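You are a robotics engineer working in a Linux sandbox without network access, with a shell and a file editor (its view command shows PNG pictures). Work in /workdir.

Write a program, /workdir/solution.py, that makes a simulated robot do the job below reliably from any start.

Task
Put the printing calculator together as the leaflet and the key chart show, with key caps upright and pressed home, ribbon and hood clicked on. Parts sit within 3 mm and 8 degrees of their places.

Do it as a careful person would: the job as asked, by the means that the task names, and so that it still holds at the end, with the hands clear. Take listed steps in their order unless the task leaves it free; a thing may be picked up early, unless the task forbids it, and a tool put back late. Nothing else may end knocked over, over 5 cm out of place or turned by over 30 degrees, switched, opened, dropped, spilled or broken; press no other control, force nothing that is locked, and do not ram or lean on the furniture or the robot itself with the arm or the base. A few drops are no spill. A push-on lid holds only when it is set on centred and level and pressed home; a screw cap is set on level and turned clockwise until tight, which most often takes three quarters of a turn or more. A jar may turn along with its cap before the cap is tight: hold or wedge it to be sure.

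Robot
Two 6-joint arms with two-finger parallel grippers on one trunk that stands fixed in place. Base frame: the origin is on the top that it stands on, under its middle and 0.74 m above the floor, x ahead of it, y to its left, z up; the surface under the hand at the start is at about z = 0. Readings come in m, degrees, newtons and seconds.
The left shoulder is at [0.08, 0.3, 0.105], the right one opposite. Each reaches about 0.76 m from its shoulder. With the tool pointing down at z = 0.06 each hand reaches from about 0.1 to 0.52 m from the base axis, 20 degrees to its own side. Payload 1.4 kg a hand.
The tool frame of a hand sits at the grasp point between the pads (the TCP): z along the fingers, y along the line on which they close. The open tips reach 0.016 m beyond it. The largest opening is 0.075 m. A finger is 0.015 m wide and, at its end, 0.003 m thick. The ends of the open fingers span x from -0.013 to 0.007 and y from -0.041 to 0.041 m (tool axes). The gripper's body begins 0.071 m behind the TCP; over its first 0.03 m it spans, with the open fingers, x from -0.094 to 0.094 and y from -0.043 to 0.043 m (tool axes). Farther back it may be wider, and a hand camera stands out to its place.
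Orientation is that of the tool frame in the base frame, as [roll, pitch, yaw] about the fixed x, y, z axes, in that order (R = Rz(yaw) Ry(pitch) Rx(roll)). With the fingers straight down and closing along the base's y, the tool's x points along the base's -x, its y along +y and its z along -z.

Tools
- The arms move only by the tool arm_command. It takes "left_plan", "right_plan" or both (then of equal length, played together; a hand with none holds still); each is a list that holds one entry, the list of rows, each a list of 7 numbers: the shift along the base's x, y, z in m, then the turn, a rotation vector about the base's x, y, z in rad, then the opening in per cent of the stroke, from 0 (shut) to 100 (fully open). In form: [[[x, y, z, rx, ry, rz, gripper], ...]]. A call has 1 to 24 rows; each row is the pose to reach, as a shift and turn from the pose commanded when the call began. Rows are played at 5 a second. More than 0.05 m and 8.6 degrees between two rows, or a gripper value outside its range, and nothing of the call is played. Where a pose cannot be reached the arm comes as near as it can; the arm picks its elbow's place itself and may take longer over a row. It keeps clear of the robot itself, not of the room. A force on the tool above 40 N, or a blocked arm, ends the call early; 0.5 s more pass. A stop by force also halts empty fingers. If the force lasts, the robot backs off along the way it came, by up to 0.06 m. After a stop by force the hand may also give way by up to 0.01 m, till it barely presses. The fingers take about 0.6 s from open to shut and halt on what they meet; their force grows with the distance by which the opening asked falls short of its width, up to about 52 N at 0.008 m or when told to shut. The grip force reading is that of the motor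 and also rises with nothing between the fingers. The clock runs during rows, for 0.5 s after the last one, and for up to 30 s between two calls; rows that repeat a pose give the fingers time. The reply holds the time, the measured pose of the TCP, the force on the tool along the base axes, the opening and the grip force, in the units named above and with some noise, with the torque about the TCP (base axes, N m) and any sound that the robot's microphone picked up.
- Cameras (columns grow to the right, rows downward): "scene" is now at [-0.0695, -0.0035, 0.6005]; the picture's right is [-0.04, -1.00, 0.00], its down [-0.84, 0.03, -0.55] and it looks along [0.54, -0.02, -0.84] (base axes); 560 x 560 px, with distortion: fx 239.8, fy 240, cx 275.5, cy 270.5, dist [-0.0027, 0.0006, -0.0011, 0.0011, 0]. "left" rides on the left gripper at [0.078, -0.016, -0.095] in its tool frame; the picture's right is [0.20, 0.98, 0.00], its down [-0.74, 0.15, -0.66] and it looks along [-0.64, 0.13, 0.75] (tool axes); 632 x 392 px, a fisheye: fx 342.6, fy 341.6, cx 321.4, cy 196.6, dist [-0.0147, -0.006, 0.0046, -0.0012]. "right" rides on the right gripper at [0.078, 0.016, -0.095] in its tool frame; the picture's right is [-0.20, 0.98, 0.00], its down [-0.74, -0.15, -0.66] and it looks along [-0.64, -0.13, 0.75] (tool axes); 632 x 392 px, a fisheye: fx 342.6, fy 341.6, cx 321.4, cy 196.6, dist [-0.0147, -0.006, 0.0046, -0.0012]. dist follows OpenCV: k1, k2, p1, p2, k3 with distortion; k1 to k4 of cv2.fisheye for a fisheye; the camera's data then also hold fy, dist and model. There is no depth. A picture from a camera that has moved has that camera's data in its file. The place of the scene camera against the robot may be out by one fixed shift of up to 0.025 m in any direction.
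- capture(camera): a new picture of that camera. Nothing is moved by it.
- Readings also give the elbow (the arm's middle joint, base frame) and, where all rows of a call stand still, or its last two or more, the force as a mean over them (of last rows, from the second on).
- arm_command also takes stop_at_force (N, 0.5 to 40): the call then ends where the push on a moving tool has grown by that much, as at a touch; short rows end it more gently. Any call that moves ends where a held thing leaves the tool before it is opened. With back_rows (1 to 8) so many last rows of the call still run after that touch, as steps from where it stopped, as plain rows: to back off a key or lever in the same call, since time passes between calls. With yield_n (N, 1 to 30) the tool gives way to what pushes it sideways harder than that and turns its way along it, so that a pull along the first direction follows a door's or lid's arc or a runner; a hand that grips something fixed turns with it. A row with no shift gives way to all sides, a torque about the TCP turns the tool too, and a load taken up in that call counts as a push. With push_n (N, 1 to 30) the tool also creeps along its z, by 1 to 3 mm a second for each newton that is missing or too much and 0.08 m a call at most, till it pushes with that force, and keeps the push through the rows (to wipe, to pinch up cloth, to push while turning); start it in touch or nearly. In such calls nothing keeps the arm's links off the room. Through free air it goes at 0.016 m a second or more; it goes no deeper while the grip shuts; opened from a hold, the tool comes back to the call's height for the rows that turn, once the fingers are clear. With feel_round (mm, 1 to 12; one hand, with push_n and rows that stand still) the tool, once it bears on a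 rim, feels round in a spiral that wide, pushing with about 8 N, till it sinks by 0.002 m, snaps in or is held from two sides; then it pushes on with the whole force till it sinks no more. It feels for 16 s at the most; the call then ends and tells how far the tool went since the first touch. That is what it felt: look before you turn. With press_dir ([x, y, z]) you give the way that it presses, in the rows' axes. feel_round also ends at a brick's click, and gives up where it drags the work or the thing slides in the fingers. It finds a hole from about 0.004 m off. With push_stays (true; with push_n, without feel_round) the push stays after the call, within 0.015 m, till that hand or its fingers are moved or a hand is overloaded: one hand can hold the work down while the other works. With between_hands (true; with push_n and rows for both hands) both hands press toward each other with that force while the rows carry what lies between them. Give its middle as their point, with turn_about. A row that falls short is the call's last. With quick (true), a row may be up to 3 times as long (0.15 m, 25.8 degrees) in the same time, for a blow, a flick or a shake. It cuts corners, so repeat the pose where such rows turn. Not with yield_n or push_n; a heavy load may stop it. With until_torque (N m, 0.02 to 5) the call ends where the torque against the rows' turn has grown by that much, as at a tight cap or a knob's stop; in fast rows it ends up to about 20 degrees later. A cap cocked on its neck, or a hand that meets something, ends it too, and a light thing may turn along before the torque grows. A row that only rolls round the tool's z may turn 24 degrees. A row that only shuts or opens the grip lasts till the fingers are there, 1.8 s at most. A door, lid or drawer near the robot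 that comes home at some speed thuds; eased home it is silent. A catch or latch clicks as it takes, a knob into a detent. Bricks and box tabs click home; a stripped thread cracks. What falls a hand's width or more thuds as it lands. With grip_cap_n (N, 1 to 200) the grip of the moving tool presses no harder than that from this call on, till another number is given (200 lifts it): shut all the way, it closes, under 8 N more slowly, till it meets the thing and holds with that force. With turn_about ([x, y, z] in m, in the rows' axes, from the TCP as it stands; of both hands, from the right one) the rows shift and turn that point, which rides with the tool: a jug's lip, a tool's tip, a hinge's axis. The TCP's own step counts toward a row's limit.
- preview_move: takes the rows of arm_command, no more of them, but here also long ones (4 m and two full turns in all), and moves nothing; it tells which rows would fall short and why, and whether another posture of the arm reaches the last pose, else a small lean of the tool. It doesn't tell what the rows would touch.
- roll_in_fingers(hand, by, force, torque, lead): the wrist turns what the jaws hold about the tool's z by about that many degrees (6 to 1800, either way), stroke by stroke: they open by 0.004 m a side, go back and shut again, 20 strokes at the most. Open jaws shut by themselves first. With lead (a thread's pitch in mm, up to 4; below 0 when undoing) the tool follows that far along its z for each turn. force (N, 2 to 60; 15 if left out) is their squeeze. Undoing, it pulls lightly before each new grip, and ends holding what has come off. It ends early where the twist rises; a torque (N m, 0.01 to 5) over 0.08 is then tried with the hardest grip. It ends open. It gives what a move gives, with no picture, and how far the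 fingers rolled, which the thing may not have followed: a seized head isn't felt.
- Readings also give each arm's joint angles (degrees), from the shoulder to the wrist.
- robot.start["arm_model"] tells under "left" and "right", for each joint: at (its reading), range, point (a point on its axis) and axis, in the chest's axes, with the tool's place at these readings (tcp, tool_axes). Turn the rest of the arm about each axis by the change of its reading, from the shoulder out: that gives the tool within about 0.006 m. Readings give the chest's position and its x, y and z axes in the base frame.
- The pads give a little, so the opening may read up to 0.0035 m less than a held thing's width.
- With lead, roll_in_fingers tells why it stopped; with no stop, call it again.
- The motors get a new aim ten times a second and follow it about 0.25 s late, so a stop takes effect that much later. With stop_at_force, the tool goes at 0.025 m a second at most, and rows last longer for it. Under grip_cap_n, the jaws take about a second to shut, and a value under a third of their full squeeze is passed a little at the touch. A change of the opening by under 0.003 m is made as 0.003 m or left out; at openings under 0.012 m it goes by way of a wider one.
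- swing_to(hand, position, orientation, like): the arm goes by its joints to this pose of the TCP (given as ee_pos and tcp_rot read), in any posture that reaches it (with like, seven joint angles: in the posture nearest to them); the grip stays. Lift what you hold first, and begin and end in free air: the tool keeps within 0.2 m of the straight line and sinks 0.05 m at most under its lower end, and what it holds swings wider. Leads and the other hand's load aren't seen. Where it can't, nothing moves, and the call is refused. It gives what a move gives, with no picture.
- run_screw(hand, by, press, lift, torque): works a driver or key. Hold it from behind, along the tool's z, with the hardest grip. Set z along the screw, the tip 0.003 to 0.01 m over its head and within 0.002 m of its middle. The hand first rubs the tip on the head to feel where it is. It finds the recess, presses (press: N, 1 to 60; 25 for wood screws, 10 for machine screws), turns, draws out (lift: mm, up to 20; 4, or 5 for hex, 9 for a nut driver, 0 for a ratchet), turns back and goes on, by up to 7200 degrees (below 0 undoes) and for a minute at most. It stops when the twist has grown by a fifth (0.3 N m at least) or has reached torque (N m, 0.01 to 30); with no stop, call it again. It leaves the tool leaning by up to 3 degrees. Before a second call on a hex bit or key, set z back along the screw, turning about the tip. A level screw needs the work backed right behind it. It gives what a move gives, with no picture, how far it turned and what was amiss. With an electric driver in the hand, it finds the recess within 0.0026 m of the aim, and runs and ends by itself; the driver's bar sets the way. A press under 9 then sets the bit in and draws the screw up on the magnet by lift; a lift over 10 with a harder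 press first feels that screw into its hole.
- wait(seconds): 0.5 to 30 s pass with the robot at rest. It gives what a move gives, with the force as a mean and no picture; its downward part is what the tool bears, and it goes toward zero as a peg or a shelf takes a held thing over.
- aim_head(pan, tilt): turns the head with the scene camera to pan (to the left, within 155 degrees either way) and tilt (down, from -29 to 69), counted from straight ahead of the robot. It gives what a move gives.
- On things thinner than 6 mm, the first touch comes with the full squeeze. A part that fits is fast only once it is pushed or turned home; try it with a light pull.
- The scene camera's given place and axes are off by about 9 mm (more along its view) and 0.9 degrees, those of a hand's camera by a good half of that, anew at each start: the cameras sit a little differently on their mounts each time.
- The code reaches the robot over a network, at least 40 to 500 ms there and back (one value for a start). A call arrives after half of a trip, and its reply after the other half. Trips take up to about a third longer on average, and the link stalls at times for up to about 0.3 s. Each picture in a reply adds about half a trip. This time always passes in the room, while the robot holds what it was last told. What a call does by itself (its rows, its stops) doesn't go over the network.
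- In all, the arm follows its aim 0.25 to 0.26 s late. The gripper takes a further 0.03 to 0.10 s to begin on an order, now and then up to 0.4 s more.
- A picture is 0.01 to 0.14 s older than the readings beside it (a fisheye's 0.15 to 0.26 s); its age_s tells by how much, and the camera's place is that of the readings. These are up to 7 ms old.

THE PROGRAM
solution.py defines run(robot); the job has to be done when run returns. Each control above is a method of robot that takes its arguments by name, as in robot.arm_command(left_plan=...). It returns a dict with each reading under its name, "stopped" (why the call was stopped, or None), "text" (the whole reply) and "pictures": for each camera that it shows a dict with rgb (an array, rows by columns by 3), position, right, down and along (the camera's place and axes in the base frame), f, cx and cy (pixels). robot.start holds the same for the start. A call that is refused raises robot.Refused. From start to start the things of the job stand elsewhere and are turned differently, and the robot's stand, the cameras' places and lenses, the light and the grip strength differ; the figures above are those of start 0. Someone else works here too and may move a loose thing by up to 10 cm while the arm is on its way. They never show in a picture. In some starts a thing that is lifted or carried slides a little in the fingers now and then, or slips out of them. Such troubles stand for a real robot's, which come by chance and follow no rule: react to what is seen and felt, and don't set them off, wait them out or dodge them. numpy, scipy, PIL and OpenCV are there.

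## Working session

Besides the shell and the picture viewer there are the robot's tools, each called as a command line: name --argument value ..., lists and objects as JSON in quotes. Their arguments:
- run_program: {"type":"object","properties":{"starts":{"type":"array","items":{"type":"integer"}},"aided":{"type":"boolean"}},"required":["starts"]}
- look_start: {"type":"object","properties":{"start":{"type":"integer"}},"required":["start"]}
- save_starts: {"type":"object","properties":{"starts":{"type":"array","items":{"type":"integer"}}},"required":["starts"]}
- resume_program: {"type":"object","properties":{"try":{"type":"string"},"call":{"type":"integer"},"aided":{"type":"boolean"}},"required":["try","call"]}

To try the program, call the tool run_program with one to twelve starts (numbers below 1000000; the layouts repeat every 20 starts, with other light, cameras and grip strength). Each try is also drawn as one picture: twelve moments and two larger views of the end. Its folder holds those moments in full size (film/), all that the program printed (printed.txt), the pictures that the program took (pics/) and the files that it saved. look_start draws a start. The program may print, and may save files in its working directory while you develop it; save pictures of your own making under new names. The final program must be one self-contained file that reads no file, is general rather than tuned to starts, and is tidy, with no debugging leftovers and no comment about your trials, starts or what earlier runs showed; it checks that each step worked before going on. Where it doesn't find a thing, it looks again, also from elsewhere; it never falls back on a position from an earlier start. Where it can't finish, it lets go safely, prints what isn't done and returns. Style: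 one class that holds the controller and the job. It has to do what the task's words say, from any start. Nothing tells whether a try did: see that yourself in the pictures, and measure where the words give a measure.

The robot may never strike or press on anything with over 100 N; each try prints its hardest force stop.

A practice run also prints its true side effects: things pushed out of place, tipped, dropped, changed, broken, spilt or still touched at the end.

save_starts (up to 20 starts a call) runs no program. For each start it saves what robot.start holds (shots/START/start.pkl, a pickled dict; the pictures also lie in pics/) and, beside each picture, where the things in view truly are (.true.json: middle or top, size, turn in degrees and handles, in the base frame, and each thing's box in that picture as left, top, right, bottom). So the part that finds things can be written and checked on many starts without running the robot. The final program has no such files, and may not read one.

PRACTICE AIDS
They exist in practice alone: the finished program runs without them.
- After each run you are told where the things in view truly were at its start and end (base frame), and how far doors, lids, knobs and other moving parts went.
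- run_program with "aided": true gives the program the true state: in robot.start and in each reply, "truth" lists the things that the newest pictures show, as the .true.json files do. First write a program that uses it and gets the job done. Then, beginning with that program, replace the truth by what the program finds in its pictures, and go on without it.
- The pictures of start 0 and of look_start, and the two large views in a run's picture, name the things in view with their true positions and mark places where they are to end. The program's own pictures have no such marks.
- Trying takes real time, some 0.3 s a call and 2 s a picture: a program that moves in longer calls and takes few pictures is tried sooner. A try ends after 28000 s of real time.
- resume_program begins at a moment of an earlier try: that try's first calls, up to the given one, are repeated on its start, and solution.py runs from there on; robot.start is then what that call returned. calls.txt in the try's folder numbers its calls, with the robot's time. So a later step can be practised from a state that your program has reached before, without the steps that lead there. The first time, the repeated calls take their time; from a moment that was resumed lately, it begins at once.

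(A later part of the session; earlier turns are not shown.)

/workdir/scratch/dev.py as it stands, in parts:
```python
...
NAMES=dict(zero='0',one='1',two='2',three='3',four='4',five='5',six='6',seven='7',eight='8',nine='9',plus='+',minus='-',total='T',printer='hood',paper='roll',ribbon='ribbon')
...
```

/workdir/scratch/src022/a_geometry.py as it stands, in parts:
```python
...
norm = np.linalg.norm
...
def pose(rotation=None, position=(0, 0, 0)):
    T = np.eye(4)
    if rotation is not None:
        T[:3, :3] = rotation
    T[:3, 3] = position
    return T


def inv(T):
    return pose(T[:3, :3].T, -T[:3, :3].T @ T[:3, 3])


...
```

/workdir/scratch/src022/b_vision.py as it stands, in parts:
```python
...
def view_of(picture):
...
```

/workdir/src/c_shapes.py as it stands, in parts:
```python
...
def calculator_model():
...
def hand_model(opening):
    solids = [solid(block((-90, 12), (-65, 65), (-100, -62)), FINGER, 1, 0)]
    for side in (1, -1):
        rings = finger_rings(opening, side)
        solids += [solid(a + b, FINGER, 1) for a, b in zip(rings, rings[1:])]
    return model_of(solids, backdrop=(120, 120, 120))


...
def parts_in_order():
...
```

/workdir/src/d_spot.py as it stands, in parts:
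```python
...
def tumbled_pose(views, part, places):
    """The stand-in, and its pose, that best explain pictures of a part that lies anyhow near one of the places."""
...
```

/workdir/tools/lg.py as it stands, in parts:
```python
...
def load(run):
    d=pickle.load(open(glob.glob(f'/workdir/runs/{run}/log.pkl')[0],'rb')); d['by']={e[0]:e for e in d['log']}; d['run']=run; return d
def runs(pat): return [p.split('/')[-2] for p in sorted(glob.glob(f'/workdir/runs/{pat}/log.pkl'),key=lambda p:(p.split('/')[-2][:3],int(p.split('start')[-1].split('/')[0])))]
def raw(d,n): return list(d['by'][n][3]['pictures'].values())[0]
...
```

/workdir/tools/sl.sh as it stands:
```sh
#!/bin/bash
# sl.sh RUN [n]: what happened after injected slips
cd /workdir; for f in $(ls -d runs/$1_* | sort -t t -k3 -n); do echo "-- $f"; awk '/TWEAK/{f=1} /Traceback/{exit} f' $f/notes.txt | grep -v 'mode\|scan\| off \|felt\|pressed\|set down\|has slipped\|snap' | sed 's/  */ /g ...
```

run_program --starts '[0,2,3,6,7,8]' --aided true

```text
start 0: the program ran to its end; ended at 551 s after 183 calls; force stops 0; side effects: none; picture: runs/025_start0/film.png
truly, at the start (base frame, m): paper roll middle [0.34, -0.185, 0.028], turned -90.0 degrees; zero key cap middle [0.226, 0.244, 0.011], turned -98.0 degrees; one key cap middle [0.344, 0.244, 0.011], turned -91.0 degrees; two key cap middle [0.255, -0.17, 0.011], turned 6.0 degrees; three key cap middle [0.404, 0.184, 0.011], turned -94.0 degrees; four key cap middle [0.284, 0.244, 0.011], turned -177.0 degrees; five key cap middle [0.404, 0.304, 0.011], turned -97.0 degrees; six key cap middle [0.255, -0.29, 0.011], turned -90.0 degrees; seven key cap middle [0.344, 0.184, 0.011], turned 7.0 degrees; eight key cap middle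 [0.255, -0.23, 0.011], turned -93.0 degrees; nine key cap middle [0.344, 0.304, 0.011], turned -176.0 degrees; total key cap middle [0.284, 0.184, 0.011], turned -96.0 degrees; plus key cap middle [0.404, 0.244, 0.011], turned -89.0 degrees; minus key cap middle [0.284, 0.304, 0.011], turned 8.0 degrees; ribbon cassette middle [0.34, -0.285, 0.012], turned -90.0 degrees; printer hood middle [0.423, -0.23, 0.016], turned -90.0 degrees
truly, at the end (base frame, m): paper roll middle [0.34, -0.185, 0.028], turned -90.0 degrees; zero key cap middle [0.226, 0.244, 0.011], turned -98.0 degrees; one key cap middle [0.344, 0.244, 0.011], turned -91.0 degrees; two key cap middle [0.255, -0.17, 0.011], turned 6.0 degrees; three key cap middle [0.404, 0.184, 0.011], turned -94.0 degrees; four key cap middle [0.284, 0.244, 0.011], turned -177.0 degrees; five key cap middle [0.404, 0.304, 0.011], turned -97.0 degrees; six key cap middle [0.255, -0.29, 0.011], turned -90.0 degrees; seven key cap middle [0.344, 0.184, 0.011], turned 7.0 degrees; eight key cap middle [0.255, -0.23, 0.011], turned -93.0 degrees; nine key cap middle [0.344, 0.304, 0.011], turned -176.0 degrees; total key cap middle [0.284, 0.184, 0.011], turned -96.0 degrees; plus key cap middle [0.404, 0.244, 0.011], turned -89.0 degrees; minus key cap middle [0.284, 0.304, 0.011], turned 8.0 degrees; ribbon cassette middle [0.319, -0.278, 0.015], turned -180.0 degrees; printer hood middle [0.423, -0.23, 0.016], turned -90.0 degrees
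setback: ribbon has slipped out of the fingers
setback: ribbon is not to be found within reach
FAILED KeyboardInterrupt()
calls 183 pictures 53 cpu 369 clock 551.4

start 2: the program ran to its end; ended at 459 s after 143 calls; force stops 0; side effects: none; picture: runs/025_start2/film.png
truly, at the start (base frame, m): paper roll middle [0.29, -0.185, 0.028], turned -90.0 degrees; zero key cap middle [0.178, 0.229, 0.011], turned -100.0 degrees; one key cap middle [0.296, 0.225, 0.011], turned -93.0 degrees; two key cap middle [0.205, -0.17, 0.011], turned 6.0 degrees; three key cap middle [0.354, 0.163, 0.011], turned -96.0 degrees; four key cap middle [0.236, 0.227, 0.011], turned -179.0 degrees; five key cap middle [0.357, 0.283, 0.011], turned -99.0 degrees; six key cap middle [0.205, -0.29, 0.011], turned -90.0 degrees; seven key cap middle [0.294, 0.165, 0.011], turned 5.0 degrees; eight key cap middle [0.205, -0.23, 0.011], turned -93.0 degrees; nine key cap middle [0.297, 0.285, 0.011], turned -178.0 degrees; total key cap middle [0.234, 0.167, 0.011], turned -98.0 degrees; plus key cap middle [0.355, 0.223, 0.011], turned -91.0 degrees; minus key cap middle [0.237, 0.287, 0.011], turned 6.0 degrees; ribbon cassette middle [0.29, -0.285, 0.012], turned -90.0 degrees; printer hood middle [0.373, -0.23, 0.016], turned -90.0 degrees
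truly, at the end (base frame, m): paper roll middle [0.29, -0.185, 0.028], turned -90.0 degrees; zero key cap middle [0.178, 0.229, 0.011], turned -100.0 degrees; one key cap middle [0.296, 0.225, 0.011], turned -93.0 degrees; two key cap middle [0.205, -0.17, 0.011], turned 6.0 degrees; three key cap middle [0.354, 0.163, 0.011], turned -96.0 degrees; four key cap middle [0.236, 0.227, 0.011], turned -179.0 degrees; five key cap middle [0.357, 0.283, 0.011], turned -99.0 degrees; six key cap middle [0.205, -0.29, 0.011], turned -90.0 degrees; seven key cap middle [0.294, 0.165, 0.011], turned 5.0 degrees; eight key cap middle [0.205, -0.23, 0.011], turned -93.0 degrees; nine key cap middle [0.297, 0.285, 0.011], turned -178.0 degrees; total key cap middle [0.234, 0.167, 0.011], turned -98.0 degrees; plus key cap middle [0.355, 0.223, 0.011], turned -91.0 degrees; minus key cap middle [0.237, 0.287, 0.011], turned 6.0 degrees; ribbon cassette middle [0.329, -0.167, 0.012], turned -80.0 degrees; printer hood middle [0.374, -0.23, 0.016], turned -91.0 degrees
setback: ribbon has slipped out of the fingers
setback: ribbon is not to be found within reach
FAILED KeyboardInterrupt()
calls 143 pictures 40 cpu 277 clock 451.1

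start 3: the program ran to its end; ended at 639 s after 236 calls; force stops 0; side effects: none; picture: runs/025_start3/film.png
truly, at the start (base frame, m): paper roll middle [0.34, -0.085, 0.028], turned -90.0 degrees; zero key cap middle [0.224, 0.333, 0.011], turned -98.0 degrees; one key cap middle [0.342, 0.334, 0.011], turned -91.0 degrees; two key cap middle [0.255, -0.07, 0.011], turned 6.0 degrees; three key cap middle [0.402, 0.274, 0.011], turned -94.0 degrees; four key cap middle [0.282, 0.333, 0.011], turned -177.0 degrees; five key cap middle [0.401, 0.394, 0.011], turned -97.0 degrees; six key cap middle [0.255, -0.19, 0.011], turned -90.0 degrees; seven key cap middle [0.342, 0.274, 0.011], turned 7.0 degrees; eight key cap middle [0.255, -0.13, 0.011], turned -93.0 degrees; nine key cap middle [0.341, 0.394, 0.011], turned -176.0 degrees; total key cap middle [0.282, 0.273, 0.011], turned -96.0 degrees; plus key cap middle [0.402, 0.334, 0.011], turned -89.0 degrees; minus key cap middle [0.281, 0.393, 0.011], turned 8.0 degrees; ribbon cassette middle [0.34, -0.185, 0.012], turned -90.0 degrees; printer hood middle [0.423, -0.13, 0.016], turned -90.0 degrees
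truly, at the end (base frame, m): paper roll middle [0.34, -0.085, 0.028], turned -90.0 degrees; zero key cap middle [0.224, 0.333, 0.011], turned -98.0 degrees; one key cap middle [0.342, 0.334, 0.011], turned -91.0 degrees; two key cap middle [0.255, -0.07, 0.011], turned 6.0 degrees; three key cap middle [0.402, 0.274, 0.011], turned -94.0 degrees; four key cap middle [0.282, 0.333, 0.011], turned -177.0 degrees; five key cap middle [0.401, 0.394, 0.011], turned -97.0 degrees; six key cap middle [0.255, -0.19, 0.011], turned -90.0 degrees; seven key cap middle [0.342, 0.274, 0.011], turned 7.0 degrees; eight key cap middle [0.255, -0.13, 0.011], turned -93.0 degrees; nine key cap middle [0.341, 0.394, 0.011], turned -176.0 degrees; total key cap middle [0.282, 0.273, 0.011], turned -96.0 degrees; plus key cap middle [0.402, 0.334, 0.011], turned -89.0 degrees; minus key cap middle [0.281, 0.393, 0.011], turned 8.0 degrees; printer hood middle [0.389, 0.1, 0.063], turned -90.0 degrees; key tray middle [0.322, 0.334, 0.006], turned -90.0 degrees
setback: ribbon has slipped out of the fingers
setback: hood has slipped out of the fingers
setback: hood is not to be found within reach
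FAILED KeyboardInterrupt()
calls 236 pictures 62 cpu 341 clock 639.2

start 6: the program ran to its end; ended at 839 s after 276 calls; force stops 0; side effects: none; picture: runs/025_start6/film.png
truly, at the start (base frame, m): paper roll middle [0.34, -0.135, 0.028], turned -90.0 degrees; zero key cap middle [0.23, 0.314, 0.011], turned -98.0 degrees; one key cap middle [0.348, 0.315, 0.011], turned -91.0 degrees; two key cap middle [0.255, -0.12, 0.011], turned 6.0 degrees; three key cap middle [0.408, 0.255, 0.011], turned -94.0 degrees; four key cap middle [0.288, 0.314, 0.011], turned -177.0 degrees; five key cap middle [0.408, 0.375, 0.011], turned -97.0 degrees; six key cap middle [0.255, -0.24, 0.011], turned -90.0 degrees; seven key cap middle [0.348, 0.255, 0.011], turned 7.0 degrees; eight key cap middle [0.255, -0.18, 0.011], turned -93.0 degrees; nine key cap middle [0.348, 0.375, 0.011], turned -176.0 degrees; total key cap middle [0.288, 0.254, 0.011], turned -96.0 degrees; plus key cap middle [0.408, 0.315, 0.011], turned -89.0 degrees; minus key cap middle [0.288, 0.374, 0.011], turned 8.0 degrees; ribbon cassette middle [0.34, -0.235, 0.012], turned -90.0 degrees; printer hood middle [0.423, -0.18, 0.016], turned -90.0 degrees
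truly, at the end (base frame, m): paper roll middle [0.34, -0.135, 0.028], turned -90.0 degrees; zero key cap middle [0.23, 0.314, 0.011], turned -98.0 degrees; one key cap middle [0.348, 0.315, 0.011], turned -91.0 degrees; two key cap middle [0.255, -0.12, 0.011], turned 6.0 degrees; three key cap middle [0.408, 0.255, 0.011], turned -94.0 degrees; four key cap middle [0.288, 0.314, 0.011], turned -177.0 degrees; five key cap middle [0.408, 0.375, 0.011], turned -97.0 degrees; six key cap middle [0.255, -0.24, 0.011], turned -90.0 degrees; seven key cap middle [0.348, 0.255, 0.011], turned 7.0 degrees; eight key cap middle [0.255, -0.18, 0.011], turned -93.0 degrees; nine key cap middle [0.348, 0.375, 0.011], turned -176.0 degrees; total key cap middle [0.288, 0.254, 0.011], turned -96.0 degrees; plus key cap middle [0.408, 0.315, 0.011], turned -89.0 degrees; minus key cap middle [0.288, 0.374, 0.011], turned 8.0 degrees; ribbon cassette middle [0.385, 0.05, 0.058], turned -90.0 degrees; printer hood middle [0.403, -0.054, 0.049], turned -96.0 degrees
setback: ribbon has slipped out of the fingers
setback: ribbon does not lie between the fingers
setback: ribbon does not lie between the fingers
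setback: ribbon does not lie between the fingers
setback: hood has slipped out of the fingers
setback: hood is not to be found within reach
FAILED KeyboardInterrupt()
calls 276 pictures 69 cpu 440 clock 838.7

start 7: the program ran to its end; ended at 677 s after 243 calls; force stops 0; side effects: none; picture: runs/025_start7/film.png
truly, at the start (base frame, m): paper roll middle [0.29, -0.185, 0.028], turned -90.0 degrees; zero key cap middle [0.178, 0.256, 0.011], turned -102.0 degrees; one key cap middle [0.296, 0.248, 0.011], turned -95.0 degrees; two key cap middle [0.205, -0.17, 0.011], turned 6.0 degrees; three key cap middle [0.351, 0.184, 0.011], turned -98.0 degrees; four key cap middle [0.236, 0.252, 0.011], turned 179.0 degrees; five key cap middle [0.36, 0.303, 0.011], turned -101.0 degrees; six key cap middle [0.205, -0.29, 0.011], turned -90.0 degrees; seven key cap middle [0.292, 0.188, 0.011], turned 3.0 degrees; eight key cap middle [0.205, -0.23, 0.011], turned -93.0 degrees; nine key cap middle [0.3, 0.308, 0.011], turned 180.0 degrees; total key cap middle [0.232, 0.192, 0.011], turned -100.0 degrees; plus key cap middle [0.356, 0.243, 0.011], turned -93.0 degrees; minus key cap middle [0.24, 0.312, 0.011], turned 4.0 degrees; ribbon cassette middle [0.29, -0.285, 0.012], turned -90.0 degrees; printer hood middle [0.373, -0.23, 0.016], turned -90.0 degrees
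truly, at the end (base frame, m): paper roll middle [0.29, -0.185, 0.028], turned -90.0 degrees; zero key cap middle [0.178, 0.256, 0.011], turned -102.0 degrees; one key cap middle [0.296, 0.248, 0.011], turned -95.0 degrees; two key cap middle [0.205, -0.17, 0.011], turned 6.0 degrees; three key cap middle [0.351, 0.184, 0.011], turned -98.0 degrees; four key cap middle [0.236, 0.252, 0.011], turned 179.0 degrees; five key cap middle [0.36, 0.303, 0.011], turned -101.0 degrees; six key cap middle [0.205, -0.29, 0.011], turned -90.0 degrees; seven key cap middle [0.292, 0.188, 0.011], turned 3.0 degrees; eight key cap middle [0.205, -0.23, 0.011], turned -93.0 degrees; nine key cap middle [0.3, 0.308, 0.011], turned 180.0 degrees; total key cap middle [0.232, 0.192, 0.011], turned -100.0 degrees; plus key cap middle [0.356, 0.243, 0.011], turned -93.0 degrees; minus key cap middle [0.24, 0.312, 0.011], turned 4.0 degrees; printer hood middle [0.339, -0.024, 0.062], turned -90.0 degrees; key tray middle [0.276, 0.249, 0.006], turned -94.0 degrees
setback: ribbon has slipped out of the fingers
setback: hood has slipped out of the fingers
setback: hood is not to be found within reach
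FAILED KeyboardInterrupt()
calls 243 pictures 63 cpu 369 clock 676.8

start 8: the program ran to its end; ended at 445 s after 154 calls; force stops 0; side effects: none; picture: runs/025_start8/film.png
truly, at the start (base frame, m): paper roll middle [0.34, -0.135, 0.028], turned -90.0 degrees; zero key cap middle [0.242, 0.28, 0.011], turned -98.0 degrees; one key cap middle [0.36, 0.28, 0.011], turned -91.0 degrees; two key cap middle [0.255, -0.12, 0.011], turned 6.0 degrees; three key cap middle [0.42, 0.22, 0.011], turned -94.0 degrees; four key cap middle [0.3, 0.28, 0.011], turned -177.0 degrees; five key cap middle [0.42, 0.34, 0.011], turned -97.0 degrees; six key cap middle [0.255, -0.24, 0.011], turned -90.0 degrees; seven key cap middle [0.36, 0.22, 0.011], turned 7.0 degrees; eight key cap middle [0.255, -0.18, 0.011], turned -93.0 degrees; nine key cap middle [0.36, 0.34, 0.011], turned -176.0 degrees; total key cap middle [0.3, 0.22, 0.011], turned -96.0 degrees; plus key cap middle [0.42, 0.28, 0.011], turned -89.0 degrees; minus key cap middle [0.3, 0.34, 0.011], turned 8.0 degrees; ribbon cassette middle [0.34, -0.235, 0.012], turned -90.0 degrees; printer hood middle [0.423, -0.18, 0.016], turned -90.0 degrees
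truly, at the end (base frame, m): paper roll middle [0.34, -0.135, 0.028], turned -90.0 degrees; zero key cap middle [0.242, 0.28, 0.011], turned -98.0 degrees; one key cap middle [0.36, 0.28, 0.011], turned -91.0 degrees; two key cap middle [0.255, -0.12, 0.011], turned 6.0 degrees; three key cap middle [0.42, 0.22, 0.011], turned -94.0 degrees; four key cap middle [0.3, 0.28, 0.011], turned -177.0 degrees; five key cap middle [0.42, 0.34, 0.011], turned -97.0 degrees; six key cap middle [0.255, -0.24, 0.011], turned -90.0 degrees; seven key cap middle [0.36, 0.22, 0.011], turned 7.0 degrees; eight key cap middle [0.255, -0.18, 0.011], turned -93.0 degrees; nine key cap middle [0.36, 0.34, 0.011], turned -176.0 degrees; total key cap middle [0.3, 0.22, 0.011], turned -96.0 degrees; plus key cap middle [0.42, 0.28, 0.011], turned -89.0 degrees; minus key cap middle [0.3, 0.34, 0.011], turned 8.0 degrees; ribbon cassette middle [0.385, 0.05, 0.058], turned -91.0 degrees; printer hood middle [0.389, 0.05, 0.062], turned -90.0 degrees
setback: ribbon has slipped out of the fingers
setback: hood has slipped out of the fingers
FAILED KeyboardInterrupt()
calls 154 pictures 41 cpu 231 clock 444.9
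```

```bash
cd /workdir; tools/sl.sh 025 24
```

```text
-- runs/025_start0
44 TWEAK slip ribbon creep 0.61
48 suspects [([-3, 4, 54], [-22, 3, 77], 4), ([33, -0, 64], [33, -0, 78], 3)]
55 tumbled 0.70 0.98 0 [1.66 7.34 60.85] [179.59 -13.3 179.87]
58 == move ribbon r-0/48 -30 [1.66 7.34 60.85] [179.59 -13.3 179.87] tool -0/35 -> -90/-36 at [-30. -283.58 15.5 ] left 42
65 picked q 0.62 0.62 [0.23 -0.12 -1.35] 54.9
72 suspects [([-42, -285, 8], [-50, -280, 21], 3), ([50, -556, 8], [41, -546, 19], 3), ([-112, -530, 8], [-117, -520, 20], 3), ([-33, -474, 8], [-41, 
78 tumbled 0.47 0.61 0 [-21.99 -283.66 6.69] [14.7 5. -88.36]
84 tumbled 0.07 0.32 1 [57.36 -575.5 9.75] [-0. 0.01 64.38]
90 tumbled 0.09 0.33 1 [-112.35 -550.45 13.79] [-40.65 89.95 22.01]
96 tumbled 0.03 0.30 1 [-34.24 -492. 12.98] [104.42 90. 159.28]
102 tumbled 0.66 0.90 1 [-28.43 -280.15 17.93] [-179.52 -89.11 89.4 ]
102 == move ribbon None [-28.43 -280.15 17.93] [-179.52 -89.11 89.4 ] None
183 !! approach ribbon is not to be found within reach
-- runs/025_start2
43 TWEAK slip ribbon carry 0.48
47 suspects [([23, -148, 8], [15, -145, 19], 3), ([52, -185, 8], [43, -181, 20], 3), ([20, -110, 8], [20, -110, 20], 2)]
53 tumbled 0.45 0.61 0 [-1.75 -131.03 25.38] [-177. 83.7 92.79]
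59 tumbled 0.63 0.85 0 [29.98 -170.87 8.6 ] [0.76 2.9 10.46]
59 == move ribbon None [29.98 -170.87 8.6 ] [0.76 2.9 10.46] None
65 tumbled 0.42 0.55 0 [8.14 -114.98 3.59] [-23.74 -89.33 -65.98]
74 == plan ribbon None [29.28 -166.65 11.64] [0. 0. 10.02]
74 == move ribbon None [29.28 -166.65 11.64] [0. 0. 10.02] None
80 == plan ribbon None [29.48 -166.63 11.57] [0. 0. 10.09]
80 == move ribbon None [29.48 -166.63 11.57] [0. 0. 10.09] None
89 == plan ribbon None [29.47 -166.74 11.77] [0. 0. -170.08]
89 == move ribbon None [29.47 -166.74 11.77] [0. 0. -170.08] None
108 == plan ribbon None [28.95 -169.54 10.14] [0. 0. 10.51]
108 == move ribbon None [28.95 -169.54 10.14] [0. 0. 10.51] None
143 !! approach ribbon is not to be found within reach
-- runs/025_start3
44 TWEAK slip ribbon creep 0.34
48 suspects [([4, -4, 58], [-12, -8, 78], 3), ([36, -3, 64], [36, -3, 78], 3)]
54 tumbled 0.84 1.12 0 [20.01 4.74 60.31] [1.88 -11.16 -13.25]
57 == move ribbon r-0/24 11 [20.01 4.74 60.31] [1.88 -11.16 -13.25] tool -13/35 -> -0/24 at [-30. -290. 11.3] left 0
70 picked q 0.45 0.45 [0.44 0.88 0.36] 54.7
77 suspects [([-31, -291, 8], [-39, -287, 19], 3), ([-30, -290, 8], [-30, -290, 20], 2)]
83 tumbled 0.77 1.16 1 [-28.73 -289.85 13.12] [0.04 0.64 -0.49]
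85 == plan ribbon r-0/30 32 [-28.22 -290.2 13.18] [0. 0. -0.34]
92 picked q 0.65 0.80 [0.37 -0.12 -0.67] 55.0
103 sits ribbon True
105 == plan hood r90/30 35 [76.89 -232.46 17.11] [0. 0. 0.59]
113 picked q 0.66 0.97 [-1.13 0.5 0.13] 51.3
116 TWEAK slip hood creep 0.98
120 suspects [([34, 1, 78], [16, -3, 99], 4), ([39, 1, 79], [39, 1, 101], 3)]
126 tumbled 0.59 0.74 0 [27.78 -4.22 78.65] [2.03 7.13 1.76]
132 tumbled 0.64 0.87 0 [33.34 -1.99 76.01] [-0.48 1.15 -0.17]
132 == move hood None [33.34 -1.99 76.01] [-0.48 1.15 -0.17] None
236 !! approach hood is not to be found within reach
-- runs/025_start6
42 TWEAK slip ribbon carry 0.47
46 suspects [([56, -175, 8], [46, -173, 20], 3), ([18, -108, 8], [18, -108, 20], 2)]
52 tumbled 0.72 1.05 1 [52.87 -166.65 15.07] [-2.25 -89.11 -3.03]
54 == move ribbon r-0/36 4 [52.87 -166.65 15.07] [-2.25 -89.11 -3.03] tool -5/35 -> -0/-12 at [-32. -290. 16.65] left 7
62 !! pick_up ribbon does not lie between the fingers
64 suspects [([56, -175, 8], [46, -173, 20], 3), ([53, -167, 8], [53, -167, 20], 2)]
70 tumbled 0.74 1.09 1 [52.57 -166.37 15.65] [-18.48 -89.1 13.06]
72 == move ribbon r-0/36 3 [52.57 -166.37 15.65] [-18.48 -89.1 13.06] tool -5/35 -> -0/-12 at [-32. -290. 16.65] left 7
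78 !! pick_up ribbon does not lie between the fingers
80 suspects [([56, -175, 8], [46, -173, 20], 3), ([53, -166, 8], [53, -166, 20], 2)]
86 tumbled 0.75 1.10 1 [52.79 -166.5 15.11] [-3.32 -89.09 -1.84]
88 == move ribbon r-0/36 -2 [52.79 -166.5 15.11] [-3.32 -89.09 -1.84] tool -5/35 -> -0/-12 at [-32. -290. 16.65] left 7
94 !! pick_up ribbon does not lie between the fingers
96 suspects [([56, -175, 8], [46, -173, 20], 3), ([53, -166, 8], [53, -166, 20], 2)]
102 tumbled 0.74 1.08 1 [52.84 -166.7 14.98] [-5.18 -89. -0.03]
104 == move ribbon r-0/24 -8 [52.84 -166.7 14.98] [-5.18 -89. -0.03] tool -5/23 -> -0/-12 at [-33.58 -290. 17.03] left 11
113 picked q 0.57 0.57 [-0.26 -0.44 -0.41] 55.2
120 suspects [([-23, -288, 8], [-31, -283, 20], 3), ([-86, -527, 8], [-93, -518, 20], 3), ([-26, -527, 8], [-34, -518, 19], 3), ([37, -578, 8], [28, -
126 tumbled 0.73 1.12 1 [-21.78 -290.34 12.01] [-0.12 0.82 0.66]
128 == plan ribbon r-0/20 33 [-21.78 -290.53 12.31] [0. 0. 0.93]
135 picked q 0.45 0.74 [0.24 0.5 -0.33] 54.9
146 sits ribbon True
148 == plan hood r90/20 36 [83.48 -234.4 16.3 ] [0. 0. -9.88]
156 picked q 0.79 0.93 [0.17 -0.8 0.29] 51.2
-- runs/025_start7
44 TWEAK slip ribbon creep 0.2
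48 suspects [([12, 7, 58], [-1, 7, 76], 3), ([32, 3, 64], [32, 3, 78], 3)]
54 tumbled 0.56 0.82 0 [23.22 8.86 62.69] [0.39 -7.91 -4.41]
61 tumbled 0.75 1.02 0 [24.13 8.46 61.76] [1.55 -15.8 -4.64]
64 == move ribbon r-0/0 17 [24.13 8.46 61.76] [1.55 -15.8 -4.64] tool -4/16 -> -0/0 at [-30. -290. 11.3] left 0
71 picked q 0.44 0.44 [0.66 0.15 0.08] 55.0
78 suspects [([-30, -292, 8], [-37, -287, 19], 3), ([-21, -482, 8], [-27, -473, 20], 3), ([95, -538, 8], [86, -527, 19], 3), ([-217, -331, 8], [-221, 
84 tumbled 0.78 1.16 1 [-28.95 -290.07 11.17] [0.03 0.93 0.35]
86 == plan ribbon r-0/20 41 [-28.68 -290.38 11.23] [0. 0. 0.51]
93 picked q 0.51 0.77 [-0.72 -0.85 -0.59] 55.0
106 sits ribbon True
108 == plan hood r90/10 38 [72.62 -231.9 14.52] [0. 0. 0.48]
120 picked q 0.49 0.65 [0.86 0.3 0.02] 51.2
123 TWEAK slip hood creep 0.84
127 suspects [([36, -24, 77], [18, -23, 99], 4), ([71, -229, 12], [53, -220, 35], 4), ([39, -1, 79], [39, -1, 101], 3)]
133 tumbled 0.63 0.83 0 [34.86 -21.25 69.81] [-1.09 3.72 -0.7 ]
133 == move hood None [34.86 -21.25 69.81] [-1.09 3.72 -0.7 ] None
139 tumbled 0.30 0.50 1 [91.77 -204.48 14.09] [-179.84 0.06 179.96]
146 tumbled 0.60 0.71 0 [28.36 -17.09 74.16] [-179.13 4.53 179.79]
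243 !! approach hood is not to be found within reach
-- runs/025_start8
44 TWEAK slip ribbon creep 0.89
48 suspects [([24, -3, 64], [14, -4, 76], 3), ([36, 1, 64], [36, 1, 78], 3)]
54 tumbled 0.88 1.16 0 [35.4 0. 59.11] [-1. 1.48 0.26]
57 == move ribbon r-0/36 14 [35.4 0. 59.11] [-1. 1.48 0.26] tool 0/35 -> -0/36 at [-30. -290. 11.3] left 0
64 picked q 0.58 0.58 [2.03 -0.28 -0.58] 55.1
71 suspects [([-33, -296, 8], [-41, -291, 21], 3), ([-47, -504, 8], [-54, -495, 20], 3), ([-270, -376, 9], [-273, -370, 21], 3), ([-30, -290, 8], [-30
77 tumbled 0.81 1.20 1 [-29.3 -288.36 13.53] [-0.09 0.67 1.19]
79 == plan ribbon r-0/20 37 [-28.21 -288.17 13.96] [0. 0. 1.37]
86 picked q 0.56 0.78 [0.19 -1.72 0.02] 55.1
99 sits ribbon True
101 == plan hood r90/20 36 [73.72 -233.39 16.56] [0. 0. -0.07]
109 picked q 0.81 0.91 [-1.43 -1.45 0.64] 51.5
110 TWEAK slip hood carry 0.37
114 suspects [([84, -144, 12], [64, -140, 35], 4), ([58, -114, 14], [58, -114, 86], 7)]
120 tumbled 0.98 1.26 0 [65.67 -157.53 21.06] [3.92 -1.08 0.2 ]
120 == move hood None [65.67 -157.53 21.06] [3.92 -1.08 0.2 ] None
126 tumbled 0.65 0.91 1 [64.55 -125.3 19.79] [0.24 -0.69 -1.51]
126 == move hood None [64.55 -125.3 19.79] [0.24 -0.69 -1.51] None
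128 == plan hood r90/30 32 [65.38 -158.32 16.42] [0. 0. -2.04]
132 == plan hood r90/20 31 [64.62 -145.21 17.58] [0. 0. -1.6]
143 picked q 0.71 0.85 [-0.89 -0.49 -0.04] 51.2
154 sits hood True
```

```bash
cd /workdir && tools/sl.sh 025 60 | awk '/start6/{f=1} /start7/{f=0} f' | tail -14; cat > scratch/t1.py <<'E'
"""collect tumbled_pose cases -> scratch/t1.pkl"""
import sys,re,ast; sys.path.insert(0,'/workdir/tools')
from lg import *
cases=[]
for r in sum((runs(p+'*') for p in sys.argv[1:]),[]):
    d=load(r); name=None
    for l in open(f'runs/{r}/notes.txt'):
        w=l.split()
        if '== plan' in l or '== move' in l: name=w[3]
        if len(w)>2 and w[1]=='suspects': R=ast.literal_eval(l.split('suspects')[1].strip())
        if len(w)>2 and w[1]=='tumbled':
            n=int(w[0]); vs=[m for m in d['views'] if m['n']<=n][-2:]
            tool=np.mean([(inv(m['kin'])@m['eye'])[:3,3] for m in vs],0)
            a,b,k=min(R,key=lambda x:norm((np.add(x[0],x[1])/2-tool)[:2]))
            t=[x for x in d['by'][vs[-1]['n']][3]['truth']+d['by'][vs[0]['n']][3]['truth'] if NAMES.get(x['name'].split()[0])==name and 'tray' not in x['name']]
            t0={x['name'].split()[0]:x for x in d['start']['truth']}; o=np.array(t0['ribbon']['centre'][:2])*1000+[10,285]
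            tr=(np.array(t[0]['centre'])*1000-[*o,0],t[0]['yaw']+90,t[0].get('tilt')) if t else None
            cases.append(dict(run=r,n=n,name=name,places=np.linspace(a,b,k),views=[(m,raw(d,m['n'])) for m in vs],truth=tr))
    load.cache_clear()
pickle.dump(cases,open('scratch/t1.pkl','wb')); print(len(cases))
E
python scratch/t1.py 024 025
cat > scratch/t2.py <<'E'
import sys,time; sys.path.insert(0,'/workdir/tools')
from lg import *
from multiprocessing import Pool
C=calculator_model(); P={p.name:p for p in parts_in_order()}
cases=pickle.load(open('scratch/t1.pkl','rb'))
def views(c):
    out=[]
    for m,pic in c['views']:
        v=view_of(pic); vars(v).update(m); v.hiding=[(hand_model(m['opening']),m['eye']),(C,v.frame)]+[(P[n].model,v.frame@P[n].seat) for n in m['fitted']]; out.append(v)
    return out
def one(i):
    c=cases[i]; t=time.time(); f=tumbled_pose(views(c),P[c['name']],c['places']); tr=c['truth']; T=f.pose@f.shape.turn
    near=min(norm(c['places']-tr[0],axis=1)) if tr else 999
    return '%2d %s %d %-6s off %3.0f | q %.2f %d err %s tilt %.0f/%s  %.0fs'%(i,c['run'],c['n'],c['name'],near,f.share,f.flat,(T[:3,3]-tr[0]).round(1) if tr else None,np.degrees(np.arccos(T[2,2])),tr and tr[2],time.time()-t)
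if __name__=='__main__':
    ids=[int(x) for x in sys.argv[1:]] or [i for i,c in enumerate(cases) if c['truth'] and min(norm(c['places']-c['truth'][0],axis=1))<45]
    cv2.setNumThreads(1)
    with Pool(2) as p:
        for s in p.imap(one,ids): print(s,flush=True)
E
OMP_NUM_THREADS=1 OPENBLAS_NUM_THREADS=1 timeout 570 python scratch/t2.py
```

```text
104 == move ribbon r-0/24 -8 [52.84 -166.7 14.98] [-5.18 -89. -0.03] tool -5/23 -> -0/-12 at [-33.58 -290. 17.03] left 11
113 picked q 0.57 0.57 [-0.26 -0.44 -0.41] 55.2
120 suspects [([-23, -288, 8], [-31, -283, 20], 3), ([-86, -527, 8], [-93, -518, 20], 3), ([-26, -527, 8], [-34, -518, 19], 3), ([37, -578, 8], [28, -
126 tumbled 0.73 1.12 1 [-21.78 -290.34 12.01] [-0.12 0.82 0.66]
128 == plan ribbon r-0/20 33 [-21.78 -290.53 12.31] [0. 0. 0.93]
135 picked q 0.45 0.74 [0.24 0.5 -0.33] 54.9
146 sits ribbon True
148 == plan hood r90/20 36 [83.48 -234.4 16.3 ] [0. 0. -9.88]
156 picked q 0.79 0.93 [0.17 -0.8 0.29] 51.2
157 TWEAK slip hood carry 0.58
161 suspects [([107, -97, 13], [40, -92, 85], 9), ([52, -52, 70], [52, -52, 100], 4)]
167 tumbled 0.55 0.79 0 [52.66 -103.2 50. ] [33.85 3.01 -5.06]
177 tumbled 0.34 0.45 0 [31.15 -75.06 97.84] [-175.9 86.26 -176.27]
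276 !! approach hood is not to be found within reach
44
 0 024_start0 96 roll   off   7 | q 0.79 0 err [-0.9 -0.5  0.3] tilt 4/103  14s
 1 024_start0 119 roll   off  11 | q 0.63 1 err [-1.2 -1.   0.7] tilt 0/60  5s
 2 024_start1 103 roll   off   8 | q 0.83 0 err [ 1.1 -0.6 -0.3] tilt 29/30  9s
 3 024_start1 129 roll   off  16 | q 0.71 1 err [ 1.5 -3.4 -0.2] tilt 0/15  4s
 4 024_start2 99 roll   off  19 | q 0.31 0 err [-9.   7.2 11.6] tilt 20/47  3s
 5 024_start2 107 roll   off   6 | q 0.81 0 err [ 0.3  1.3 -0. ] tilt 46/47  9s
 6 024_start2 132 roll   off   9 | q 0.76 1 err [3.8 1.2 1.1] tilt 0/15  5s
 8 024_start3 110 roll   off   9 | q 0.86 0 err [ 2.6 -1.2  0.9] tilt 8/29  5s
 9 024_start3 134 roll   off   6 | q 0.72 1 err [ 4.7 -1.4  1.7] tilt 0/30  4s
11 024_start3 152 roll   off   5 | q 0.72 1 err [ 5.  -1.5  1.4] tilt 0/30  4s
12 024_start5 96 roll   off   8 | q 0.87 0 err [ 1.3 -1.2  1.8] tilt 3/0  5s
13 024_start5 118 roll   off   7 | q 0.70 1 err [ 2.2 -1.1  0.4] tilt 0/0  5s
14 025_start0 55 ribbon off   9 | q 0.71 0 err [-0.3  0.3 -0.2] tilt 167/157  24s
15 025_start0 78 ribbon off  15 | q 0.47 0 err [ 9.  -5.7 -8.3] tilt 15/90  18s
19 025_start0 102 ribbon off   8 | q 0.66 1 err [ 2.6 -2.2  3. ] tilt 91/90  12s
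20 025_start2 53 ribbon off  20 | q 0.43 0 err [-2.6 12.8 -5.2] tilt 77/0  17s
21 025_start2 59 ribbon off  21 | q 0.62 0 err [  5.2  -4.7 -11.2] tilt 8/0  17s
23 025_start3 54 ribbon off  18 | q 0.85 0 err [ 0.2 -0.4 -0.4] tilt 11/16  18s
24 025_start3 83 ribbon off   4 | q 0.77 1 err [ 3.3 -2.8  1.1] tilt 1/0  18s
25 025_start3 126 hood   off  16 | q 0.62 0 err [-9.4  6.2 12.9] tilt 6/0  21s
26 025_start3 132 hood   off  16 | q 0.65 0 err [-5.8 -2.1 13.4] tilt 2/0  20s
27 025_start6 52 ribbon off  10 | q 0.72 1 err [-1.1 -1.7  0.1] tilt 89/90  19s
28 025_start6 70 ribbon off  10 | q 0.75 1 err [-1.4 -1.4  0.6] tilt 89/90  18s
29 025_start6 86 ribbon off  10 | q 0.75 1 err [-1.2 -1.5  0.1] tilt 89/90  18s
30 025_start6 102 ribbon off  10 | q 0.74 1 err [-1.2 -1.7 -0. ] tilt 89/90  18s
31 025_start6 126 ribbon off   6 | q 0.73 1 err [-2.8 -2.3  0. ] tilt 1/0  18s
32 025_start6 167 hood   off  18 | q 0.42 1 err [ 75.3 -14.6 -37. ] tilt 179/35  50s
34 025_start7 54 ribbon off  12 | q 0.56 0 err [-0.7  0.8  1.7] tilt 8/23  18s
35 025_start7 61 ribbon off  10 | q 0.75 0 err [0.2 0.4 0.5] tilt 16/23  19s
36 025_start7 84 ribbon off   5 | q 0.78 1 err [-0.9 -1.1 -0.8] tilt 1/0  17s
37 025_start7 133 hood   off  15 | q 0.65 0 err [-4.1  2.7  7.7] tilt 4/0  23s
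39 025_start7 146 hood   off  29 | q 0.60 0 err [-10.6   6.9  12.1] tilt 175/0  15s
40 025_start8 54 ribbon off  12 | q 0.88 0 err [0.4 0.  0.1] tilt 2/0  17s
41 025_start8 77 ribbon off  10 | q 0.81 1 err [ 2.7 -3.4  1.5] tilt 1/0  18s
42 025_start8 120 hood   off  20 | q 0.98 0 err [2.7 0.5 1.1] tilt 4/4  23s
43 025_start8 126 hood   off  45 | q 0.65 1 err [ 1.7 32.  -0.5] tilt 1/4  37s
```

```bash
cd /workdir && wc -l src/*.py && cat tools/mk.sh && cat scratch/slip.py && cat scratch/e7.py && ls
```

```text
  166 src/a_geometry.py
  194 src/b_vision.py
  210 src/c_shapes.py
  228 src/d_spot.py
  714 src/e_job.py
 1512 total
#!/bin/bash
cd /workdir; for f in src/*.py; do cat $f; [ $f != src/e_job.py ] && printf '\n\n'; done > solution.py; [ $# -gt 0 ] && cat scratch/dev.py "$@" >> solution.py; python -m py_compile solution.py
SLIPS=['ribbon','hood']; STOP='roll'; SALT=1; WHERE=['carry','carry','carry','creep']
def tweak(job):
    spy=job.spy; rng=np.random.default_rng(int(spy.start['left_ee_pos'][0]*1e5)+SALT)
    todo=list(SLIPS or rng.choice(list('789-456+123T0'),3,replace=False)); command=job.command
    plan={str(n):(rng.choice(WHERE),rng.uniform(0.2,1)) for n in todo}
    def slipping(arm,steps,**k):
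        h=arm.held; by=[f.name for f in traceback.extract_stack()]
        if h and h.part.name in plan and plan[h.part.name][0] in by:
            where,share=plan.pop(h.part.name); n=max(1,int(len(steps)*share*(0.6 if where=='creep' else 1)))
            rows=job.rows(arm,steps[:n+3] if where=='carry' else steps[:n]+steps[n-1:n]*3); wide=min(100,(h.width+8)/.75)
            for r in rows[arm.hand+'_plan'][0][-3:]: r[6]=wide
            spy.arm_command(**rows); spy.note('TWEAK slip',h.part.name,where,round(share,2))
            spy.arm_command(**{arm.hand+'_plan':[[[0,0,.03,0,0,0,wide]]*2]})
            return command(arm,[np.zeros(6)]*8)
        return command(arm,steps,**k)
    job.command=slipping
    install=job.install
    def stop(part):
        if part.name==STOP or part.searches: raise KeyboardInterrupt
        return install(part)
    job.install=stop
MAXCALLS=450
def body(job):
    notes=open('notes.txt','w'); spy=job.spy
    def note(*a): print(spy.n,*a,file=notes,flush=True)
    spy.note=note
    def wrap(name,after):
        f=getattr(job,name)
        def g(*a,**k):
            try: r=f(*a,**k)
            except Setback as e: note('!!',name,e); raise
            after(r,*a); return r
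        setattr(job,name,g)
    V=lambda:spy.views[-1]
    Q=lambda:'q %.2f %.2f'%(V().located.share,V().located.match)
    R=lambda:'reg %.2f %d'%(V().found.share,V().found.count) if hasattr(V(),'found') else 'noreg'
    def yl(T): return '%.0f/%.0f'%(np.degrees(np.arctan2(-T[0,1],T[1,1])),np.degrees(np.arctan2(np.cross(T[:3,1],UP)@T[:3,2],-T[2,2])))
    def planned(h): return h and f'{h.arm.hand[0]}{yl(h.grasp)} spare {h.spare} merit {h.merit:.0f}'
    wrap('plan_fitting',lambda r,p,s:note('== plan',p.name,planned(r),show(s)))
    wrap('plan_setting_down',lambda r,p,sh,s:note('== move',p.name,planned(r),show(s@sh.turn),r and f'tool {yl(s@r.grasp)} -> {yl(r.target@r.grasp)} at {r.target[:3,3]} left {work_left(sh,r.target):.0f}'))
    wrap('scan',lambda r,*a:note('scan',' '.join('%s:%.2f'%(max(s.matches,key=s.matches.get),s.best) for s in r)))
    wrap('pick_up',lambda r,h:note('picked',Q(),untwist(h.in_hand@h.grasp)[[0,2,4]]*[1,1,57],round(job.opening(h.arm),1)))
    wrap('watch',lambda r,h:note('  off',step_between(h.part.seat,r.part)*K,'inhand',untwist(inv(r.tool)@r.part@h.grasp)[[0,1,2,4]]*[1,1,1,57],Q(),R(),'F',job.readings[h.arm.hand+'_ft_force']))
    wrap('feel_depth',lambda r,h,v:note('  felt',step_between(h.part.seat,v.part)[:3]))
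    wrap('press_home',lambda r,a,p:note('  pressed',r)); wrap('press_with_tips',lambda r,h:note('!! tips',job.clicked))
    wrap('creep',lambda r,a,s,l:l>24.5 and note('  mode c'))
    wrap('suspects',lambda r,p:note('suspects',[(x[0].round().tolist(),x[-1].round().tolist(),len(x)) for x in r]))
    wrap('move_frame',lambda r,T:note('FRAME',show(T)))
    wrap('set_on',lambda *a:0); wrap('approach',lambda *a:0); wrap('set_down',lambda r,h,T:note('set down',T[:3,3]))
    wrap('sits_right',lambda r,v,p:note('seen' if p.fitted else 'sits',p.name,r,step_between(p.seat,inv(v.frame)@LAST[0].pose)*K,'q %.2f %.2f'%(LAST[0].share,LAST[0].match),R()))
    for name,after in (('tumbled_pose',lambda r:note('tumbled %.2f %.2f %d'%(r.share,r.merit,r.flat),show(r.pose@r.shape.turn))),):
        def g(*a,f=globals()[name],after=after): r=f(*a); after(r); return r
        globals()[name]=g
    try: tweak(job); job.assemble()
    except BaseException as e: print('FAILED',repr(e)); note(traceback.format_exc())
def run(robot): spied(robot,body)
def tweak(job): pass
__pycache__
pics
runs
scratch
shots
solution.py
src
start0
tools
```

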